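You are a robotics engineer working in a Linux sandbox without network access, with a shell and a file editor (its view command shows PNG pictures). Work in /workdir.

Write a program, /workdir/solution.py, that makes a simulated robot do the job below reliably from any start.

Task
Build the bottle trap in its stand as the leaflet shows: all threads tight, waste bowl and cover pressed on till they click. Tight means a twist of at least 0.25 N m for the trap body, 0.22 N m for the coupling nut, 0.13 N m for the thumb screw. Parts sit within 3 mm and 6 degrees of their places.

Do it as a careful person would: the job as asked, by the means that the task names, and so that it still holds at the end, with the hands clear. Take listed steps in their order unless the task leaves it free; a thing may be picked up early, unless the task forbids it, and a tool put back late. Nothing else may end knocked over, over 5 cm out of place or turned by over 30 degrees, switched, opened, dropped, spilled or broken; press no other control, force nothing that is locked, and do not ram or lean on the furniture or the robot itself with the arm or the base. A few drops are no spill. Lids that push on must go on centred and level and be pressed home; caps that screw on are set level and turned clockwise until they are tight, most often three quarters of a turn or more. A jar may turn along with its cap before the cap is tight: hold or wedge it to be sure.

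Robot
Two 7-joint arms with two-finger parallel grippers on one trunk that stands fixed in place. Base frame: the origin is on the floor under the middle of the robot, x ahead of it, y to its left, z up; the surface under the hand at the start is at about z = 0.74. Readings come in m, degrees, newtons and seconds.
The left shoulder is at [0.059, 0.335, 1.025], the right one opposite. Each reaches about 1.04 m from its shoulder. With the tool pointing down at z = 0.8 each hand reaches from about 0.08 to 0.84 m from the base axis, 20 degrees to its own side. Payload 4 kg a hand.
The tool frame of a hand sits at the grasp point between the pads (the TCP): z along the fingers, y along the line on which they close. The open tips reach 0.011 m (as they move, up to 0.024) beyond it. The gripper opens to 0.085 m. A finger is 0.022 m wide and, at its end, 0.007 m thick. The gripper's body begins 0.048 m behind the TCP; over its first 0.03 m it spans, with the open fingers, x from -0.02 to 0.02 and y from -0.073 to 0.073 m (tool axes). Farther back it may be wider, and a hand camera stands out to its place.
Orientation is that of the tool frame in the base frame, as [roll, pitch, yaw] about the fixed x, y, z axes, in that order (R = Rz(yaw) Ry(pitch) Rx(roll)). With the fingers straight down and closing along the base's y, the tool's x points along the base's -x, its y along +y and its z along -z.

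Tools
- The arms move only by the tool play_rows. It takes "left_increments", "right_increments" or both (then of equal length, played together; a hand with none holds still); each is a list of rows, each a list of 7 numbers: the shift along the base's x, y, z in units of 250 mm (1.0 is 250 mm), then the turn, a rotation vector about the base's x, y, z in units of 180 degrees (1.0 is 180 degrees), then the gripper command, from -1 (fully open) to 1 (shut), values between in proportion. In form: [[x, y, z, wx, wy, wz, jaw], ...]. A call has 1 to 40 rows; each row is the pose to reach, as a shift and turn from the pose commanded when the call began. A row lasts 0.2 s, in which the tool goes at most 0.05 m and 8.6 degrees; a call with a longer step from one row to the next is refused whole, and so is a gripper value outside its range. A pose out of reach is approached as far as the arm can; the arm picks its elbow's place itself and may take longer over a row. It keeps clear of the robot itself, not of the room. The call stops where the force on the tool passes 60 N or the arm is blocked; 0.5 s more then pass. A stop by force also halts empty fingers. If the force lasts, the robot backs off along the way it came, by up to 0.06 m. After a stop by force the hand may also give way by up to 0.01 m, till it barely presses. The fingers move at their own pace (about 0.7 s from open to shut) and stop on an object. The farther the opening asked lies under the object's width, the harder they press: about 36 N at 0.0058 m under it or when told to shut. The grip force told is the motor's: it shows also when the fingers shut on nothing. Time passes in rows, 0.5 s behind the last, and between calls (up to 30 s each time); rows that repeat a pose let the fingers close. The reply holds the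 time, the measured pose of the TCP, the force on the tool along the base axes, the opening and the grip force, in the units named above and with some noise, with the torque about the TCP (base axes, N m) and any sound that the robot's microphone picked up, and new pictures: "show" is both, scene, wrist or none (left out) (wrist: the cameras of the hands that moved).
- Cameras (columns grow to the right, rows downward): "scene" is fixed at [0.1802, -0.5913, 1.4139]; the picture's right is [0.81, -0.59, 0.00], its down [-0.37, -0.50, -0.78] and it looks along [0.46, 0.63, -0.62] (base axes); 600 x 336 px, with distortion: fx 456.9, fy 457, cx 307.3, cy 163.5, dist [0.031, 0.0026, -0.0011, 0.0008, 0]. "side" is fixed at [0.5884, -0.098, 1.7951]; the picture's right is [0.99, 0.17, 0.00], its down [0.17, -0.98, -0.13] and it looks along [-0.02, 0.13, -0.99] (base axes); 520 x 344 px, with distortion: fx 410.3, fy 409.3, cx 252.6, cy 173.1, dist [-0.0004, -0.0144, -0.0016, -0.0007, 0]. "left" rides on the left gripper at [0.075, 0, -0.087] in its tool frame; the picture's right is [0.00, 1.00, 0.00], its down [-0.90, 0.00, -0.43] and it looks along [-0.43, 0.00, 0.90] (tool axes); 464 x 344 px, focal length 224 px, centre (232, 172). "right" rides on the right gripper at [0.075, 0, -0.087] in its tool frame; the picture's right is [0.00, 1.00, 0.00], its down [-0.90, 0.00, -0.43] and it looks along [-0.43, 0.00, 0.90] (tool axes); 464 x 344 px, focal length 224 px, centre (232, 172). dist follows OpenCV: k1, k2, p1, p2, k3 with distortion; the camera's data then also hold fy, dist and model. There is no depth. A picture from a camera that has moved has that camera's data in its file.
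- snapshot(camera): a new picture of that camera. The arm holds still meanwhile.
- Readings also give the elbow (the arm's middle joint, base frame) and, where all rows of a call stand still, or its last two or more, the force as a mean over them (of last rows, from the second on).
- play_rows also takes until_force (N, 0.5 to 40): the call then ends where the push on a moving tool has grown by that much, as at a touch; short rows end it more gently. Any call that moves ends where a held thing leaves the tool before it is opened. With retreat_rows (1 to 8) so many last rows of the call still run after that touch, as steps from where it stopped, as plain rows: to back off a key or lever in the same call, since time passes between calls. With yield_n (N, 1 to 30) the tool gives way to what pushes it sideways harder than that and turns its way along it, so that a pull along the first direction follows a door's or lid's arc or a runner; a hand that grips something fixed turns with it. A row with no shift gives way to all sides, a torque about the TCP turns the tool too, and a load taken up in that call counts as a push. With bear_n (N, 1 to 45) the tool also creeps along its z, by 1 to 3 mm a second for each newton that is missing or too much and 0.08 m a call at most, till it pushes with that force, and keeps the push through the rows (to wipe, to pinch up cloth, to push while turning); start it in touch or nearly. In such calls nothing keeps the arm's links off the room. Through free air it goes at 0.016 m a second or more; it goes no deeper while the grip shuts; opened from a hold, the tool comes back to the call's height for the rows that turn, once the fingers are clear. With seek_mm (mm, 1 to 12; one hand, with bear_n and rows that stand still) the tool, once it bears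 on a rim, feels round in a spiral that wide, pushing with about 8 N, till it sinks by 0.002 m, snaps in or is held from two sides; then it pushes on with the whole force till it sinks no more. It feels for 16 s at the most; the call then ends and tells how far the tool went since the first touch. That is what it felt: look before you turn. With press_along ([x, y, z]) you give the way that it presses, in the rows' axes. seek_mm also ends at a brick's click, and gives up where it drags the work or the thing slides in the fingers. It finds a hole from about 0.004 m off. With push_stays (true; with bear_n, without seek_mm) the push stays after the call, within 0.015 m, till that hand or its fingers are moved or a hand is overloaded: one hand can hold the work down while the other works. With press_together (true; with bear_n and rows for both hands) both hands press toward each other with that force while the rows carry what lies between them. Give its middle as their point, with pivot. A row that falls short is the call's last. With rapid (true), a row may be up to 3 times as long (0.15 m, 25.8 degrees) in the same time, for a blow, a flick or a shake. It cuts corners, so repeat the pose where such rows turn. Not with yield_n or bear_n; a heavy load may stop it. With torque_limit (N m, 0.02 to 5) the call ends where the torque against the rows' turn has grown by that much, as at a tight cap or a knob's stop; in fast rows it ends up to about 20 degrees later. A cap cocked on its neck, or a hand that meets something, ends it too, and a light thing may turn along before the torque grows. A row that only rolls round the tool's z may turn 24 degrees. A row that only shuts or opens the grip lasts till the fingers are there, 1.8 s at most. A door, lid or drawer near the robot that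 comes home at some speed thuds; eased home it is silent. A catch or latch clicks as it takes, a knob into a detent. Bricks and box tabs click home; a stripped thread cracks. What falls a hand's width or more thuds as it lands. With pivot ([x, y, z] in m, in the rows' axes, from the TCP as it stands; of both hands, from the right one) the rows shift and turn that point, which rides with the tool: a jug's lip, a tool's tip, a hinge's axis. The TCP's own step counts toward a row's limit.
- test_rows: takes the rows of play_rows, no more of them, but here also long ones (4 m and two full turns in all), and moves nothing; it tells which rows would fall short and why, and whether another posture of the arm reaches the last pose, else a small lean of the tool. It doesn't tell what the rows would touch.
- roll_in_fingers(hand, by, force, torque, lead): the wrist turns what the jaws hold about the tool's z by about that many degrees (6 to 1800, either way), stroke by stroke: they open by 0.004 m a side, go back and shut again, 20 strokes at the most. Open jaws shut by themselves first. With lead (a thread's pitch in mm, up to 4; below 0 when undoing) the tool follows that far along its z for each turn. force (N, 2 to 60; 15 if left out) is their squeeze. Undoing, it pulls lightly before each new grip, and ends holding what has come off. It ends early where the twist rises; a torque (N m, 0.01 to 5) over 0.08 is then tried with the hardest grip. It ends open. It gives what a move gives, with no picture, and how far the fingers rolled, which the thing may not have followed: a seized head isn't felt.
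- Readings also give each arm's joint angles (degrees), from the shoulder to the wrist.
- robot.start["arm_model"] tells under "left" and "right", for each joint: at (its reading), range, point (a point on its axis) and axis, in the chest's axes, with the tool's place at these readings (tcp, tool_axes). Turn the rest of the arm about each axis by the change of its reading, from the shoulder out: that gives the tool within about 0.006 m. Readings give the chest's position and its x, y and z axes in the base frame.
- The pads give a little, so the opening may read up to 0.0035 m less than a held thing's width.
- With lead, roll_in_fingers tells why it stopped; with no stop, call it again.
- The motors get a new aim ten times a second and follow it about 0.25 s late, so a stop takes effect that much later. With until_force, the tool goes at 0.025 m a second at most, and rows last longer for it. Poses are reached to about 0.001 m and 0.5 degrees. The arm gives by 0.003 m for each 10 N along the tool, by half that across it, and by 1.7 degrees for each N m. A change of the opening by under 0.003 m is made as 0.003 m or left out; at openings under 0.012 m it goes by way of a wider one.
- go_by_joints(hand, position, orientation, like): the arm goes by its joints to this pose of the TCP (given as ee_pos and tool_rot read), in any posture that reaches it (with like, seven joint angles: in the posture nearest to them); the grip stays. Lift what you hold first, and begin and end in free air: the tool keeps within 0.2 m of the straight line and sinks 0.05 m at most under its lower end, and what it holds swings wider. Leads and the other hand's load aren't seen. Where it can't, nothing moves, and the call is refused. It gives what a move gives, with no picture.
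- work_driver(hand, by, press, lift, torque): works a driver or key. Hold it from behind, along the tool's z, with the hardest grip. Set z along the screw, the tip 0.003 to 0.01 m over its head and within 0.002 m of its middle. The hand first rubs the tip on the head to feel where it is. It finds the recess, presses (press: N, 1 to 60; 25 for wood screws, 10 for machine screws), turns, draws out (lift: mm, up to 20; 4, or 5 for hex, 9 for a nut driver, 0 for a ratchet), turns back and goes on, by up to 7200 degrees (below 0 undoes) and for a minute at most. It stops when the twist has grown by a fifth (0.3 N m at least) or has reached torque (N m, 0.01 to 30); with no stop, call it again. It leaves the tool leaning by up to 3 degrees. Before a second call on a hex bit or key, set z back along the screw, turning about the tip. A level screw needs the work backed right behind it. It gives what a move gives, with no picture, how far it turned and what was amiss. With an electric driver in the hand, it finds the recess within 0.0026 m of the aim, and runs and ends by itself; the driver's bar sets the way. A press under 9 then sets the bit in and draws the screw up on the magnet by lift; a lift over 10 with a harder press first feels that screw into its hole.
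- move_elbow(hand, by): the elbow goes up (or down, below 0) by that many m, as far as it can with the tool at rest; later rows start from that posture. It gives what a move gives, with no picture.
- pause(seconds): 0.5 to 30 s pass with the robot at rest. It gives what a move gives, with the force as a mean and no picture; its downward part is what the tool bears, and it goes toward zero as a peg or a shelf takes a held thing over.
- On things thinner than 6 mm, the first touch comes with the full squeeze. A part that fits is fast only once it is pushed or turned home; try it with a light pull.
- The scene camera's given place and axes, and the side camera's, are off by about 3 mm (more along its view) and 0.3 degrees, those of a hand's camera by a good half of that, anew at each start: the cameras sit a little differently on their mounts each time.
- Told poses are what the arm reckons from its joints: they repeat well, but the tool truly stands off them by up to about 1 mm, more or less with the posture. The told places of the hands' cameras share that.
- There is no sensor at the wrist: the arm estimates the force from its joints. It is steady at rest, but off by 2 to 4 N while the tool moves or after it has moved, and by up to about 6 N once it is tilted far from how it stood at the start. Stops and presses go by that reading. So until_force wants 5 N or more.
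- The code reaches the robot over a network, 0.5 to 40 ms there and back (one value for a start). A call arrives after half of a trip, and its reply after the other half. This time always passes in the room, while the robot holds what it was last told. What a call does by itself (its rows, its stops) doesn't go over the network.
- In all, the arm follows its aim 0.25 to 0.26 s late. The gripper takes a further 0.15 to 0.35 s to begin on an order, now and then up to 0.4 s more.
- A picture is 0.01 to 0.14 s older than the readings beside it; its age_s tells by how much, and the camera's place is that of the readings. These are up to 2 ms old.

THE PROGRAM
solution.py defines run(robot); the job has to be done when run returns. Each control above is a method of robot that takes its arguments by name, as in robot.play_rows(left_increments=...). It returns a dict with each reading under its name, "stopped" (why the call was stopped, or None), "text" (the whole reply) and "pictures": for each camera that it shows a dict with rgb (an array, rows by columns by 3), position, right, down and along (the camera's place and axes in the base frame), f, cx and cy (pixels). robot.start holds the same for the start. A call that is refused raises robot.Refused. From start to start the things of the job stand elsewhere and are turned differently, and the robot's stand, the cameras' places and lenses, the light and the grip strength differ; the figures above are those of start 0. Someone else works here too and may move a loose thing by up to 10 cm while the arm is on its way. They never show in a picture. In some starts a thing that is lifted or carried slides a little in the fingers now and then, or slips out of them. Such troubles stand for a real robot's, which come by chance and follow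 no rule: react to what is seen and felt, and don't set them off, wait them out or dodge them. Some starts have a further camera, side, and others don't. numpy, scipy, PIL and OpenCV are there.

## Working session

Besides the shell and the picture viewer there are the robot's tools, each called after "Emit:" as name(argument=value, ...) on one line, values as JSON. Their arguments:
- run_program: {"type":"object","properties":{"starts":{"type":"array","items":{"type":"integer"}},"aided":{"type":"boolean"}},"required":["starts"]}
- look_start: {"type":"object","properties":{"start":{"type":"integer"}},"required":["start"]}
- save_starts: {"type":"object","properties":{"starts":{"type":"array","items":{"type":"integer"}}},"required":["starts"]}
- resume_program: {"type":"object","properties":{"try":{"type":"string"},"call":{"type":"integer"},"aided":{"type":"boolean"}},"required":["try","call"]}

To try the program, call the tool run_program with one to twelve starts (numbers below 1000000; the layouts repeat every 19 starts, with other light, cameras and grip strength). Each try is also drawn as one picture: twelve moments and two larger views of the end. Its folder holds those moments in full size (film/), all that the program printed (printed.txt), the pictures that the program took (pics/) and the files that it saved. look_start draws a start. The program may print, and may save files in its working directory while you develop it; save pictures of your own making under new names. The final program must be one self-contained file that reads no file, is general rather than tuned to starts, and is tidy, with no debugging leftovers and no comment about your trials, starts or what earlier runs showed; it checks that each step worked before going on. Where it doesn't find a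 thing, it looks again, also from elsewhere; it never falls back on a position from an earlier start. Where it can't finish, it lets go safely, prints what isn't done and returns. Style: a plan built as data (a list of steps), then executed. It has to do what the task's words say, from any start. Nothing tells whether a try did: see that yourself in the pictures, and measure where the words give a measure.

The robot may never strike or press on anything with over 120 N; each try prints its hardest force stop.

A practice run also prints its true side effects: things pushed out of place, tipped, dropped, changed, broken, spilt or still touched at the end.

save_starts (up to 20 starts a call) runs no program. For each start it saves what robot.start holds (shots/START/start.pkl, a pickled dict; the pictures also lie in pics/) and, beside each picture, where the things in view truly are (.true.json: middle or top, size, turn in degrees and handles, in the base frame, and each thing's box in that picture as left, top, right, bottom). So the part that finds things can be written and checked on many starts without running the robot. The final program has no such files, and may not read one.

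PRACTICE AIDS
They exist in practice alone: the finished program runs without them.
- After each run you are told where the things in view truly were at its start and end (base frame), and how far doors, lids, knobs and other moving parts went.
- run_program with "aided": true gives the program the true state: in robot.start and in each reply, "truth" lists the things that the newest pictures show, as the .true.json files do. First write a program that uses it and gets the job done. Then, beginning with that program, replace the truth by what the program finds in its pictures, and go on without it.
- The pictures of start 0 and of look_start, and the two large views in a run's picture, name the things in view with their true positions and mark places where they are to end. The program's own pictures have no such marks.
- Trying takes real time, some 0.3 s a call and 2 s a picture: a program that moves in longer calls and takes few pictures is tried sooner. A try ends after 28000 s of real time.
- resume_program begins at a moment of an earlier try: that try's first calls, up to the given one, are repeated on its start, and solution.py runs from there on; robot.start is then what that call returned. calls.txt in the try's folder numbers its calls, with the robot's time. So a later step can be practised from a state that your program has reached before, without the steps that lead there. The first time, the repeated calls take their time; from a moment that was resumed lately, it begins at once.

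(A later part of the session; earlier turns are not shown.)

```bash
cd /workdir && wc -l src/*.py && cat src/a_geom.py src/b_parts.py
```

```text
  209 src/a_geom.py
   93 src/b_parts.py
   62 src/c_hand.py
  247 src/d_vision.py
  256 src/e_scene.py
  194 src/f_arm.py
  372 src/g_job.py
  315 src/h_build.py
   69 src/i_plan.py
 1817 total
import itertools
from dataclasses import dataclass, replace
from functools import cached_property, lru_cache, partial

import cv2
import numpy as np
from scipy import ndimage, optimize
from scipy.spatial.transform import Rotation

MM = 0.001
EX, EY, EZ = np.eye(3)


# ---------------------------------------------------------------- frames

def turn(axis, degrees):
    return Rotation.from_rotvec(np.asarray(axis, float) * degrees, degrees=True).as_matrix()


def frame(rot=np.eye(3), pos=(0, 0, 0)):
    pose = np.eye(4)
    pose[:3, :3], pose[:3, 3] = rot, pos
    return pose


def shift(x=0.0, y=0.0, z=0.0):
    return frame(pos=(x, y, z))


def inverse(pose):
    return frame(pose[:3, :3].T, -pose[:3, :3].T @ pose[:3, 3])


def apply(pose, points):
    return np.asarray(points) @ pose[:3, :3].T + pose[:3, 3]


def rotation_vector(rot):
    return Rotation.from_matrix(rot).as_rotvec(degrees=True)


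def unit(vector):
    return vector / np.maximum(np.linalg.norm(vector, axis=-1, keepdims=True), 1e-12)


def angle_between(a, b):
    return float(np.degrees(np.arccos(np.clip(unit(a) @ unit(b), -1, 1))))


def heading(vector):
    return float(np.degrees(np.arctan2(vector[1], vector[0])))


def wrap(degrees, period=360.0):
    return (degrees + period / 2) % period - period / 2


def turned_about(pose, point, rot):
    return frame(rot, point - rot @ point) @ pose


def blend(start, end, share):
    rot = Rotation.from_rotvec(rotation_vector(end[:3, :3] @ start[:3, :3].T) * share, degrees=True).as_matrix()
    return frame(rot @ start[:3, :3], start[:3, 3] + share * (end[:3, 3] - start[:3, 3]))


def gap(a, b):
    """Distance and angle between two poses."""
    return np.linalg.norm(a[:3, 3] - b[:3, 3]), np.linalg.norm(rotation_vector(a[:3, :3] @ b[:3, :3].T))


# ---------------------------------------------------------------- shapes

class Solid:
    """A turned solid, or a regular prism, from its counter-clockwise (radius, height) outline in mm."""

    CELL = 0.25 * MM

    def __init__(self, outline, sides=0, pose=np.eye(4)):
        self.outline = np.array(outline, float) * MM
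        self.sides, self.pose, self.to_local = sides, pose, np.linalg.inv(pose)
        cells = np.round(self.outline / self.CELL).astype(np.int32) + 8
        cells[cells[:, 0] == 8, 0] = 0
        section = np.zeros(cells.max(0)[::-1] + 8, np.uint8)
        cv2.fillPoly(section, [cells], 1)
        self.section = cv2.erode(section, np.ones((4, 4), np.uint8)).astype(bool)

    def contains(self, points):
        x, y, z = np.moveaxis(apply(self.to_local, points), -1, 0)
        radius = np.hypot(x, y)
        if self.sides:
            step = 2 * np.pi / self.sides
            radius = radius * np.cos((np.arctan2(y, x) + step / 2) % step - step / 2)
        rows, cols = self.section.shape
        return self.section[np.clip((z / self.CELL + 8.5).astype(int), 0, rows - 1),
                            np.minimum((radius / self.CELL + 8.5).astype(int), cols - 1)]

    def ring(self, radius, height, angles):
        if self.sides:
            step = 2 * np.pi / self.sides
            facing = np.round(angles / step) * step
            radius = radius / np.cos(angles - facing)
        else:
            facing = angles
        flat = np.zeros_like(angles)
        return (np.stack([radius * np.cos(angles), radius * np.sin(angles), flat + height], -1),
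                np.stack([-np.sin(facing), np.cos(facing), flat], -1))

    def edges(self, eye, spacing):
        """Points and tangents of the creases and of the outline as seen from the eye."""
        ex, ey, ez = apply(self.to_local, eye)
        found = []
        for (r0, z0), (r1, z1) in zip(self.outline, np.roll(self.outline, -1, 0)):
            if r0 > 0:
                count = max(8, int(2 * np.pi * r0 / spacing))
                found.append(self.ring(r0, z0, (np.arange(count) + 0.5) * 2 * np.pi / count))
            if z1 - z0 < 2.4 * MM or min(r0, r1) <= 0:
                continue
            if self.sides:
                angles = (np.arange(self.sides) + 0.5) * 2 * np.pi / self.sides
            else:
                cosine = (r0 + (r1 - r0) / (z1 - z0) * (ez - z0)) / max(np.hypot(ex, ey), 1e-9)
                if abs(cosine) >= 1:
                    continue
                angles = np.arctan2(ey, ex) + np.arccos(cosine) * np.array([-1, 1])
            count = max(1, int((z1 - z0) / spacing))
            share = (np.arange(count)[:, None] + 0.5) / count
            for low, high in zip(self.ring(r0, z0, angles)[0], self.ring(r1, z1, angles)[0]):
                found.append((low + share * (high - low), np.tile(unit(high - low), (count, 1))))
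        points, tangents = (np.concatenate(column) for column in zip(*found))
        return apply(self.pose, points), tangents @ self.pose[:3, :3].T

    def surface(self, spacing):
        points = []
        for start, end in zip(self.outline, np.roll(self.outline, -1, 0)):
            count = max(1, int(round(np.linalg.norm(end - start) / spacing)))
            for radius, height in start + (end - start) * np.arange(count)[:, None] / count:
                around = max(1, int(np.ceil(2 * np.pi * radius / spacing)))
                points.append(self.ring(radius, height, np.arange(around) * 2 * np.pi / around)[0])
        return apply(self.pose, np.concatenate(points))


class Box:
    """A box between two corners given in mm."""

    def __init__(self, low, high):
        self.low, self.high = np.array(low, float) * MM, np.array(high, float) * MM

    def contains(self, points):
        return np.all((points > self.low + 0.3 * MM) & (points < self.high - 0.3 * MM), -1)

    def edges(self, eye, spacing):
        points, tangents = [], []
        for axis in range(3):
            count = max(1, int((self.high - self.low)[axis] / spacing))
            for corner in itertools.product(*[(self.low[i], self.high[i]) if i != axis else (0,) for i in range(3)]):
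                along = self.low[axis] + (self.high - self.low)[axis] * (np.arange(count) + 0.5) / count
                points.append(np.array(corner) + along[:, None] * np.eye(3)[axis])
                tangents.append(np.tile(np.eye(3)[axis], (count, 1)))
        return np.concatenate(points), np.concatenate(tangents)

    def surface(self, spacing):
        ticks = [np.linspace(a, b, int(np.ceil((b - a) / spacing)) + 1) for a, b in zip(self.low, self.high)]
        points = np.stack(np.meshgrid(*ticks), -1).reshape(-1, 3)
        return points[~self.contains(points)]


class Shape:
    """A union of solids."""

    def __init__(self, *solids):
        self.solids = solids
        self.cloud = np.concatenate([solid.surface(4 * MM) for solid in solids])
        self.middle = (self.cloud.min(0) + self.cloud.max(0)) / 2
        self.reach = np.linalg.norm(self.cloud - self.middle, axis=1).max()
        self.samples = self.cloud[np.linspace(0, len(self.cloud) - 1, 97).astype(int)]

    def contains(self, points):
        return np.any([solid.contains(points) for solid in self.solids], 0)

    def hides(self, points, eye, step=1.0 * MM):
        """Which points lie behind this shape as seen from the eye, all in the shape's frame."""
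        hidden = np.zeros(len(points), bool)
        rays = unit(eye - points)
        nearest = np.sum((self.middle - points) * rays, 1)
        chord = self.reach ** 2 - np.sum((self.middle - points) ** 2, 1) + nearest ** 2
        close = (chord > 0) & (nearest + np.sqrt(np.abs(chord)) > 0)
        if close.any():
            first = np.maximum(nearest - np.sqrt(np.abs(chord)), 0.6 * MM)[close]
            length = (nearest + np.sqrt(np.abs(chord)))[close] - first
            travel = first[:, None] + np.arange(0, max(length.max(), step), step)
            samples = points[close, None] + travel[..., None] * rays[close, None]
            hidden[close] = self.contains(samples.astype(np.float32)).any(1)
        return hidden

    def visible_edges(self, eye, spacing):
        points, tangents = (np.concatenate(column) for column in zip(*[s.edges(eye, spacing) for s in self.solids]))
        seen = ~self.hides(points, eye)
        return points[seen], tangents[seen]

    def settled(self, down):
        """The pose in which the shape comes to rest at height 0 when it is set down this way round."""
        arms, basis = self.cloud - self.cloud.mean(0), np.eye(3)[np.abs(down) < 0.5]
        if not down[2]:
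            lean = optimize.minimize(lambda lean: (arms @ unit(down + lean @ basis)).max(), [0, 0], method="Nelder-Mead",
                                     options={"initial_simplex": [[0.05, 0.05], [-0.05, 0.05], [0, -0.05]]}).x
            down = unit(down + lean @ basis)
        rot = turn(unit(np.cross(down, -EZ)) if down[2] < 1 else EX, angle_between(down, -EZ))
        return frame(rot, -EZ * (self.cloud @ rot[2]).min())
# ---------------------------------------------------------------- the kit (lengths in mm)

def tube(inner, outer, height, foot=0.0):
    return [(inner, foot), (outer, foot), (outer, foot + height), (inner, foot + height)]


def turned(*outline):
    return Shape(Solid(outline))


def rails(x, y):
    return [Box((x - 34, y + side * 12 - 3.3, 0), (x + 34, y + side * 12 + 3.3, 7)) for side in (-1, 1)]


@dataclass(frozen=True, eq=False)
class Item:
    """A piece of the kit. Its frame has the origin under its foot and z along its axis."""

    name: str
    colour: str
    shape: Shape
    width: float = 0.0       # across the place where it is gripped
    grip: float = 0.0        # of the finger tips above its foot
    seat: float = 0.0        # of its foot above the board, once it is home
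    proud: float = 0.0       # how far above the seat it rests before it is screwed or pressed home
    period: float = 0.0      # degrees after which it looks the same again; 0 if it is round
    wall: float = 0.0        # from its axis to between the fingers, for a rubber ring, which is taken by its wall

    @property
    def height(self):
        return self.shape.cloud[:, 2].max()

    @property
    def is_ring(self):
        return self.height < 10 * MM

    def span(self, low, high):
        """Its greatest width between two heights, in mm."""
        points = self.shape.solids[0].surface(2 * MM)
        return round(2 * np.hypot(*points[(points[:, 2] >= low) & (points[:, 2] <= high), :2].T).max() / MM, 1)

    @cached_property
    def rests(self):
        """The ways it can lie on a level surface: upright, on a side, upside down; a ring also on its rails."""
        if self.is_ring:
            return [shift(z=RAIL_HEIGHT), np.eye(4)]
        side = self.shape.settled(EY)
        sides = [side] if abs(side[2, 2]) < 0.99 else []
        if self.period == 360:
            sides += [side @ frame(turn(EZ, -roll)) for roll in (102, 204)]
        return [np.eye(4), *sides, self.shape.settled(EZ)]


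TABLE_HEIGHT, BOARD_THICKNESS, RAIL_HEIGHT = 0.74, 16 * MM, 7 * MM
BOARD_HALF_SIZE = np.array([145, 360]) * MM
SCREW_PEG = shift(5 * MM, -220 * MM)
FIXTURES = Shape(*rails(95, 130), *rails(-85, 220), *rails(-85, 305), *rails(5, -130), *rails(95, -130),
                 Solid(tube(0, 12, 22), pose=shift(5 * MM, 220 * MM)), Solid(tube(3.4, 9, 15), pose=SCREW_PEG))
BOARD = Item("parts board", "board", Shape(Box((-145, -360, -16), (145, 360, 0)), *FIXTURES.solids), period=360)
STAND = Item("stand", "wood", Shape(Box((-70, -80, 0), (70, 80, 20)),
                                    Solid(tube(25.8, 36, 14, 20), 6, frame(turn(EZ, 90)))), period=180)

CUP = Item("trap cup", "white", Shape(
    Solid([(0, 15.4), (29.6, 15.4), (29.6, 40.6), (26.1, 40.6), (26.1, 58), (23.3, 58), (23.3, 19), (0, 19)]),
    Solid(tube(0, 25.2, 15.4), 6, frame(turn(EZ, 90)))), width=52, grip=44, seat=20, period=60)
SIEVE = Item("hair sieve", "teal", turned((0, 0), (22.5, 0), (22.5, 49), (19.4, 49), (19.4, 2), (0, 2)),
             width=44.8, grip=40.5, seat=39)
SEAL = Item("cup seal", "black", turned(*tube(26.6, 30, 5)), width=5.8, grip=1.5, seat=60.4, wall=27.1)
BODY = Item("trap body", "white", Shape(
    Solid([(27, 0), (29.7, 0), (29.7, 62.5), (27.4, 64.5), (20.9, 64.5), (20.9, 76), (16.6, 76), (16.6, 60), (27, 60)]),
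    Solid(tube(13, 16, 42.5, 27), pose=frame(turn(EY, 90), (0, 0, 43 * MM)))),
    width=42, grip=66, seat=65, proud=6, period=360)
PIPE = Item("dip pipe", "grey", turned((13.3, 0), (15.8, 0), (15.8, 71.6), (19.3, 71.6), (19.3, 74.6), (15.8, 74.6),
                                       (15.8, 127), (13.3, 127)), width=32, grip=98, seat=69.4)
WASHER = Item("pipe washer", "red", turned(*tube(16.5, 20.5, 7)), width=8.2, grip=3.5, seat=144, wall=16.4)
SLIP_RING = Item("slip ring", "blue", turned(*tube(16.6, 20.5, 5)), width=40.8, seat=151)
NUT = Item("coupling nut", "white", turned((22.2, 0), (25.3, 0), (25.3, 29), (17.2, 29), (17.2, 26.2), (22.2, 26.2)),
           width=50.8, grip=13, seat=131, proud=6)
BOWL = Item("waste bowl", "white", turned(
    (16.3, 0), (20, 0), (20, 19.2), (25.7, 19.2), (25.7, 36.7), (29.9, 36.7), (29.9, 40.5), (24.2, 40.5), (24.2, 48),
    (22.1, 48), (22.1, 22), (6.5, 22), (6.5, 29.5), (3.3, 29.5), (3.3, 18), (16.3, 18)),
    width=48.4, grip=41.5, seat=178, proud=1.2)
GASKET = Item("waste gasket", "orange", turned(*tube(24.9, 30, 5)), width=7.7, grip=2, seat=218.4, wall=26.2)
FIBRE_WASHER = Item("fibre washer", "yellow", turned(*tube(24.7, 30, 4)), width=59.6, seat=223.2)
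STRAINER = Item("waste strainer", "steel", turned(
    (3.7, 0), (21.3, 0), (21.3, 16.1), (29.7, 16.1), (29.7, 18.5), (19.1, 18.5), (19.1, 2.2), (3.7, 2.2)),
    width=59.2, grip=12, seat=211.2)
SCREW = Item("thumb screw", "brass", turned((0, 0), (2.7, 0), (2.7, 13.2), (8.8, 13.2), (8.8, 43), (0, 43)),
             width=17.6, grip=30, seat=202, proud=6)
COVER = Item("waste cover", "steel", turned(
    (9.3, 0), (13.8, 0), (13.8, 11.2), (29, 11.2), (29, 15.7), (25.9, 18.8), (0, 18.8), (0, 11.2), (9.3, 11.2)),
    width=57.6, grip=9, seat=233.6, proud=1.6)
PARTS = (CUP, SIEVE, SEAL, BODY, PIPE, WASHER, SLIP_RING, NUT, BOWL, GASKET, FIBRE_WASHER, STRAINER, SCREW, COVER)
```

```bash
cd /workdir && cat src/c_hand.py src/d_vision.py
```

```text
# ---------------------------------------------------------------- the hand (tool frame)

FULL_OPENING, PAD_HALF_WIDTH, JAW_ROOM = 0.085, 11 * MM, 10 * MM
DOWN = np.diag([-1.0, 1.0, -1.0])


def tip_reach(opening):
    """How far the finger tips reach beyond the tool's origin at this opening."""
    sine = 0.643 - (FULL_OPENING - opening) / 2 / 0.05715
    return 0.011 + 0.05715 * (np.sqrt(1 - sine ** 2) - 0.766)


def tool_rotation(yaw, pitch=0.0):
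    """Fingers down, camera opposite to the yaw heading; the pitch swings the fingers toward that heading."""
    return turn(EZ, yaw) @ turn(EY, -pitch) @ DOWN


def hand_boxes(opening):
    """Boxes that enclose the hand and the wrist; the first two are the pads."""
    y, z = opening / 2 / MM, tip_reach(opening) / MM
    fingers = [(11, y, y + 7, z - 37.5, z), (8, y, y + 15, z - 10, z - 4), (8, y, y + 19, z - 17, z - 10),
               (12, y, y + 25, z - 26, z - 17), (18, y, y + 33, z - 45, z - 26),
               (20, max(y - 8, 0), min(y + 45, 76), z - 62, z - 42), (20, 0, 76, -92, z - 60)]
    boxes = [Box((-x, min(s * y0, s * y1), z0), (x, max(s * y0, s * y1), z1))
             for x, y0, y1, z0, z1 in fingers for s in (-1, 1)]
    return boxes + [Box((-20, -42, -100), (20, 42, -48)), Box((-55, -20, -121), (-30, 20, -81)),
                    Box((62, -25, -115), (98, 25, -81)), Box((38, -20, -125), (75, 20, -100)),
                    Box((35, -45, -177), (85, 45, -128)), Box((-42, -42, -360), (42, 42, -97))]


@lru_cache
def hand_cloud(opening):
    """Points on the hand, closer together on the fingers."""
    return np.concatenate([box.surface((5 if i < 10 else 12) * MM) for i, box in enumerate(hand_boxes(opening))])


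@dataclass(frozen=True, eq=False)
class Grasp:
    """A way to hold a part: the tool's pose in the part's frame, the width between the pads, and how poor a way it is."""

    tool: np.ndarray
    width: float
    cost: float = 0.0

    @property
    def opening(self):
        return self.width + JAW_ROOM


def clasp(width, grip, spin=0.0, pitch=0.0, deepest=np.inf):
    """A grasp across a part's axis, with the pads' lowest corner at the grip height, at most so deep past the axis."""
    cosine, sine, reach = np.cos(np.radians(pitch)), np.sin(np.radians(abs(pitch))), tip_reach(width)
    past_axis = min(max(PAD_HALF_WIDTH * (2 * cosine - max(0, 1 - abs(pitch) / 30)), 10 * MM), deepest)
    along = (past_axis - reach * sine - PAD_HALF_WIDTH * abs(cosine)) * np.sign(pitch)
    tool = frame(tool_rotation(0, pitch), (along, 0, grip + reach * cosine + PAD_HALF_WIDTH * sine))
    return Grasp(frame(turn(EZ, spin)) @ tool, width)


def pinch(width, grip, spin, pitch, aside=0.0):
    """A grasp with the middle of the finger tips at the grip height, this far aside from the part's axis."""
    tips = frame(tool_rotation(0, pitch), (0, aside, grip))
    return Grasp(frame(turn(EZ, spin)) @ tips @ shift(z=-tip_reach(width)), width)
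# ---------------------------------------------------------------- pictures

BOARD_RGB = np.array([72.0, 88.0, 76.0])
# log(red/green), log(blue/green), their spread, and the range of log brightness, with the board at BOARD_RGB
COLOURS = {"board": (-0.18, -0.13, 0.07, 3.3, 4.62), "table": (-0.20, -0.17, 0.07, 4.8, 5.5),
           "wood": (0.30, -0.38, 0.12, 3.6, 5.4), "white": (0.04, 0.01, 0.08, 4.3, 5.9),
           "grey": (0.02, 0.04, 0.08, 3.4, 5.1), "steel": (0.03, 0.03, 0.08, 3.6, 5.9),
           "black": (0.0, -0.06, 0.16, 2.0, 3.95), "teal": (-0.80, 0.0, 0.30, 2.6, 5.0),
           "blue": (-0.25, 0.45, 0.20, 3.6, 5.4), "red": (0.85, -0.05, 0.25, 3.2, 5.2),
           "orange": (0.70, -0.75, 0.22, 3.4, 5.2), "yellow": (0.20, -0.95, 0.25, 3.6, 5.4),
           "brass": (0.30, -0.90, 0.28, 3.0, 5.4)}
KINDRED = ({"white", "grey", "steel", "black"}, {"yellow", "brass"})
DIRECTIONS = 8


def kin_of(colour):
    """The colours that a picture does not tell from this one."""
    return next((group for group in KINDRED if colour in group), {colour})


class View:
    """A hand camera's picture with the camera's pose; the hand in it is masked out."""

    def __init__(self, picture, tool, opening, mount, tint=None):
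        axes = Rotation.from_matrix(np.transpose([picture[key] for key in ("right", "down", "along")])).as_matrix()
        self.told, self.tool, self.opening = frame(axes, picture["position"]), tool, opening
        self.focal, self.centre = picture["f"], np.array([picture["cx"], picture["cy"]]) - 0.5
        self.raw = cv2.GaussianBlur(np.asarray(picture["rgb"], np.float32), (0, 0), 0.6)
        self.size = np.array(self.raw.shape[1::-1])
        self.set_mount(mount)
        self.tint = self.board_colour() if tint is None else tint
        self.image, self.shares = np.float32(self.raw * BOARD_RGB / self.tint), {}

    def set_mount(self, mount):
        self.camera = self.told @ mount
        self.eye = self.camera[:3, 3]
        hand = np.zeros(self.raw.shape[:2], np.uint8)
        for box in hand_boxes(self.opening)[:15]:
            corners = self.project(apply(self.tool, list(itertools.product(*zip(box.low, box.high)))))
            cv2.fillConvexPoly(hand, cv2.convexHull(np.round(corners).astype(np.int32)), 1)
        self.free = cv2.dilate(hand, np.ones((5, 5), np.uint8)) == 0
        self.free[:3], self.free[-3:], self.free[:, :3], self.free[:, -3:] = False, False, False, False

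    def move(self, offset):
        """Corrects where the hand stood when the picture was taken."""
        self.told, self.tool, self.camera = (shift(*offset) @ pose for pose in (self.told, self.tool, self.camera))
        self.eye = self.camera[:3, 3]

    def board_colour(self):
        """The darker green in the picture."""
        red, green, blue = np.moveaxis(self.raw, -1, 0)
        greenish = self.free & (green > 1.04 * red) & (green > 1.06 * blue) & (green > 30)
        pixels = self.raw[greenish] if greenish.any() else BOARD_RGB[None]
        return np.median(pixels[pixels[:, 1] <= np.median(pixels[:, 1])], 0)

    def project(self, points):
        local = (points - self.eye) @ self.camera[:3, :3]
        return local[..., :2] / np.maximum(local[..., 2:], 0.005) * self.focal + self.centre

    def pixels(self, uv):
        cols, rows = np.moveaxis(np.clip(uv + 0.5, 0, self.size - 1).astype(int), -1, 0)
        return rows, cols

    def sees(self, points):
        return self.free[self.pixels(self.project(points))]

    @cached_property
    def likeness(self):
        """For each colour, how much each pixel looks like it."""
        red, green, blue = np.moveaxis(np.log(self.image + 8), -1, 0)
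        level, likeness = (red + green + blue) / 3, {}
        for name, (warm, cool, spread, darkest, brightest) in COLOURS.items():
            misfit = (((red - green - warm) ** 2 + (blue - green - cool) ** 2) / spread ** 2
                      + (level - np.clip(level, darkest, brightest)) ** 2 / 0.12 ** 2)
            likeness[name] = 1 / (1 + misfit / 2) ** 2
        return likeness

    def share(self, colour):
        """For each pixel, how surely it has this colour rather than an unrelated one."""
        if colour not in self.shares:
            kin = kin_of(colour) - {colour}
            best = np.max([likeness for name, likeness in self.likeness.items() if name not in kin], 0)
            self.shares[colour] = (self.likeness[colour] / (best + 0.01)) ** 2
        return self.shares[colour]

    @cached_property
    def edge_maps(self):
        """For each direction across an edge, how clear an edge there is at each pixel."""
        smooth = np.log(cv2.GaussianBlur(self.image, (0, 0), 0.5) + 25)
        across, down = (cv2.Sobel(smooth, -1, dx, 1 - dx) / 8 for dx in (1, 0))
        total = np.linalg.norm(np.hypot(across, down), axis=2) + 1e-6
        maps = []
        for angle in np.arange(DIRECTIONS) * np.pi / DIRECTIONS:
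            slope = np.linalg.norm(across * np.cos(angle) + down * np.sin(angle), axis=2)
            maps.append(slope ** 2 / (slope ** 2 + 0.055 ** 2) * (slope / total) ** 4)
        return np.array(maps, np.float32)

    def hidden(self, points, others):
        hidden = np.zeros(len(points), bool)
        for shape, pose in others:
            back = inverse(pose)
            hidden |= shape.hides(apply(back, points), apply(back, self.eye))
        return hidden

    def outline(self, shape, pose, others=(), pixels=2.5):
        """The shape's edge points and tangents (in its frame) that the camera can see."""
        eye = apply(inverse(pose), self.eye)
        spacing = pixels * np.linalg.norm(eye - shape.middle) / self.focal
        points, tangents = shape.visible_edges(eye, spacing)
        seen = ~self.hidden(apply(pose, points), others)
        return points[seen], tangents[seen]

    def across(self, points, tangents):
        """Pixels of edge points and the unit normals of the edges in the picture."""
        uv = self.project(points)
        along = unit(self.project(points + 1e-4 * tangents) - uv)
        return uv, along[:, ::-1] * [-1, 1]

    def measure(self, pose, outline, radius):
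        """Finds the picture's edges near an outline: world points, pixel gradients, offsets and weights."""
        points = apply(pose, outline[0])
        uv, normal = self.across(points, outline[1] @ pose[:3, :3].T)
        steps = np.arange(-radius - 1, radius + 1.01, 0.25)
        profile = 0
        for side in (-1, 0, 1):
            at = np.float32(uv[:, None] + steps[:, None] * normal[:, None] + side * (normal[:, ::-1] * [1, -1])[:, None])
            profile = profile + cv2.remap(self.image, at[..., 0], at[..., 1], cv2.INTER_CUBIC) / 3
        slope, steps = np.linalg.norm(profile[:, 4:] - profile[:, :-4], axis=2), steps[3:-3]
        before, here, after = slope[:, :-2], slope[:, 1:-1], slope[:, 2:]
        merit = (here >= after) * (here > before) * np.minimum(here, 30) * np.exp(-(steps / radius) ** 2)
        best = np.arange(len(uv)), merit.argmax(1)
        offset = steps[best[1]] + 0.125 * (before - after)[best] / np.minimum((before - 2 * here + after)[best], -1e-6)
        weight = np.clip((here[best] - 4) / 15, 0, 1) * (merit[best] > 0) / (1 + (offset / (0.4 * radius)) ** 2) ** 2
        gradient = np.stack([np.sum((self.project(points + 1e-5 * axis) - uv) * normal, 1) / 1e-5
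                             for axis in np.eye(3)], 1)
        return points, gradient, np.where(weight > 0, offset, 0), weight * self.free[self.pixels(uv)]

    def edge_layers(self, normal):
        return np.round(np.arctan2(normal[:, 1], normal[:, 0]) * DIRECTIONS / np.pi).astype(int) % DIRECTIONS

    def clarity(self, shape, pose, others=(), moves=np.zeros((1, 3))):
        """How many clear edges of the picture lie on those of the shape at the pose, after each move."""
        points, tangents = self.outline(shape, pose, others)
        points = apply(pose, points)
        layers = self.edge_layers(self.across(points, tangents @ pose[:3, :3].T)[1])
        at = self.pixels(self.project(points + moves[:, None]))
        return np.sum(self.edge_maps[(layers, *at)] * self.free[at], 1)

    def agreement(self, item, pose, others=(), moves=np.zeros((1, 3))):
        """How well edges and colours bear out the item at the pose, after each move, and how much of it shows."""
        points, tangents = self.outline(item.shape, pose, pixels=4)
        points, body = apply(pose, points), apply(pose, item.shape.samples)
        uv, normal = self.across(points, tangents @ pose[:3, :3].T)
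        facing = self.edge_layers(normal)
        distance = np.linalg.norm(apply(pose, item.shape.middle) - self.eye)
        sideways = np.c_[normal, 0 * facing] @ self.camera[:3, :3].T * 3.5 * distance / self.focal
        beside = np.concatenate([points + sideways, points - sideways])
        behind = beside + unit(beside - self.eye) * 2 * item.shape.reach
        beside = beside[~self.hidden(behind, [(item.shape, pose)])]
        means, shown = [], 1.0
        for samples, layer in ((points, None), (body, self.share(item.colour)), (beside, self.share(item.colour))):
            rows, cols = self.pixels(self.project(samples + moves[:, None]))
            seen = self.free[rows, cols] & ~self.hidden(samples, others)
            values = self.edge_maps[facing, rows, cols] if layer is None else layer[rows, cols]
            means.append(np.sum(values * seen, 1) / (seen.sum(1) + 1))
            shown = np.minimum(shown, seen.sum(1) / (len(samples) + 1))
        return np.sqrt(np.maximum(means[0] * (means[1] - means[2]), 0)), shown


# ---------------------------------------------------------------- fitting shapes to pictures

def twist_rows(points, gradient, centre, axes):
    """How a shift and a turn about the centre, in these axes, move edge points across their edges."""
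    return np.hstack([gradient @ axes, np.cross(points - centre, gradient) @ axes])


def twisted(pose, twist, centre, axes=np.eye(3)):
    rot = Rotation.from_rotvec(axes @ twist[3:]).as_matrix()
    return shift(*(axes @ twist[:3])) @ turned_about(pose, centre, rot)


def variances(slack):
    """Variances from a slack: three shifts in mm and three turns in degrees."""
    return (np.array(slack) * np.repeat([MM, np.pi / 180], 3)) ** 2


def fit(shape, pose, views, slack, others=(), radius=4.0, axes=np.eye(3), centre=None):
    """Moves a shape, within its slack, until its edges lie on those in the pictures."""
    centre = apply(pose, shape.middle) if centre is None else centre
    prior, twist, found = 1 / variances(slack), np.zeros(6), pose
    for step in range(9):
        if step in (0, 4):
            outlines = [view.outline(shape, found, others) for view in views]
        matrix, vector = np.diag(prior), -prior * twist
        for view, outline in zip(views, outlines):
            if len(outline[0]):
                points, gradient, offset, weight = view.measure(found, outline, max(1.5, radius * 0.72 ** step))
                rows = twist_rows(points, gradient, centre + axes @ twist[:3], axes)
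                depth = np.r_[0.008 * (centre - view.eye) @ axes, 0, 0, 0]
                doubt = np.diag(variances((0.2, 0.2, 0.2, 0.4, 0.4, 0.1))) + np.outer(depth, depth)
                weighted = np.linalg.solve(np.eye(6) + (rows.T * weight) @ rows @ doubt, rows.T * weight)
                matrix, vector = matrix + weighted @ rows, vector + weighted @ offset
        twist = twist + np.linalg.solve(matrix, vector)
        found = twisted(pose, twist, centre, axes)
    return found


def level_moves(reach, step):
    steps = np.arange(-reach, reach + step / 2, step)
    return np.array([(x, y, 0) for x in steps for y in steps])


def clearest(things, views, reach, others=()):
    """The level shift, within the reach, that puts the edges of these shapes and poses on the clearest ones seen."""
    moves = level_moves(reach, reach / 10)
    scores = sum(view.clarity(*thing, [*others, *(rest for rest in things if rest is not thing)], moves)
                 for thing in things for view in views)
    return shift(*moves[scores.argmax()])


def calibrate(views, landmarks, mount):
    """Finds how a camera sits on its mount, and where the landmarks are, from views at several headings."""
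    poses = [clearest([landmark], views, 10 * MM) @ landmark[1] for landmark in landmarks]
    prior = 1 / np.concatenate([variances((2, 2, 2, 0.2, 0.2, 0.2))] + [variances((20, 20, 0.2, 0.03, 0.03, 3))] * len(poses))
    state = np.r_[mount[:3, 3], np.radians(rotation_vector(mount[:3, :3])), np.zeros(6 * len(poses))]
    for step in range(10):
        if step in (0, 5):
            outlines = [[view.outline(shape, pose, pixels=4) for (shape, _), pose in zip(landmarks, poses)]
                        for view in views]
        matrix, vector = np.diag(prior), -prior * state
        for view, sights in zip(views, outlines):
            square, column = np.zeros_like(matrix), np.zeros_like(vector)
            for i, (pose, outline) in enumerate(zip(poses, sights)):
                points, gradient, offset, weight = view.measure(pose, outline, max(1.5, 4 * 0.8 ** step))
                rows = np.zeros((len(points), len(prior)))
                rows[:, :6] = -twist_rows(points, gradient, view.eye, view.camera[:3, :3])
                rows[:, 6 * i + 6:6 * i + 12] = twist_rows(points, gradient, pose[:3, 3], np.eye(3))
                square, column = square + (rows.T * weight) @ rows, column + rows.T @ (weight * offset)
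            own = square[:, :6] @ np.linalg.inv(square[:6, :6] + np.diag(1 / variances((0.3, 0.3, 0.3, 0.04, 0.04, 0.04))))
            matrix, vector = matrix + square - own @ square[:6], vector + column - own @ column[:6]
        change = np.linalg.solve(matrix, vector)
        state += change
        mount = mount @ twisted(np.eye(4), change[:6], np.zeros(3))
        poses = [twisted(pose, change[6 * i + 6:6 * i + 12], pose[:3, 3]) for i, pose in enumerate(poses)]
        for view in views:
            view.set_mount(mount)
    return mount, poses
```

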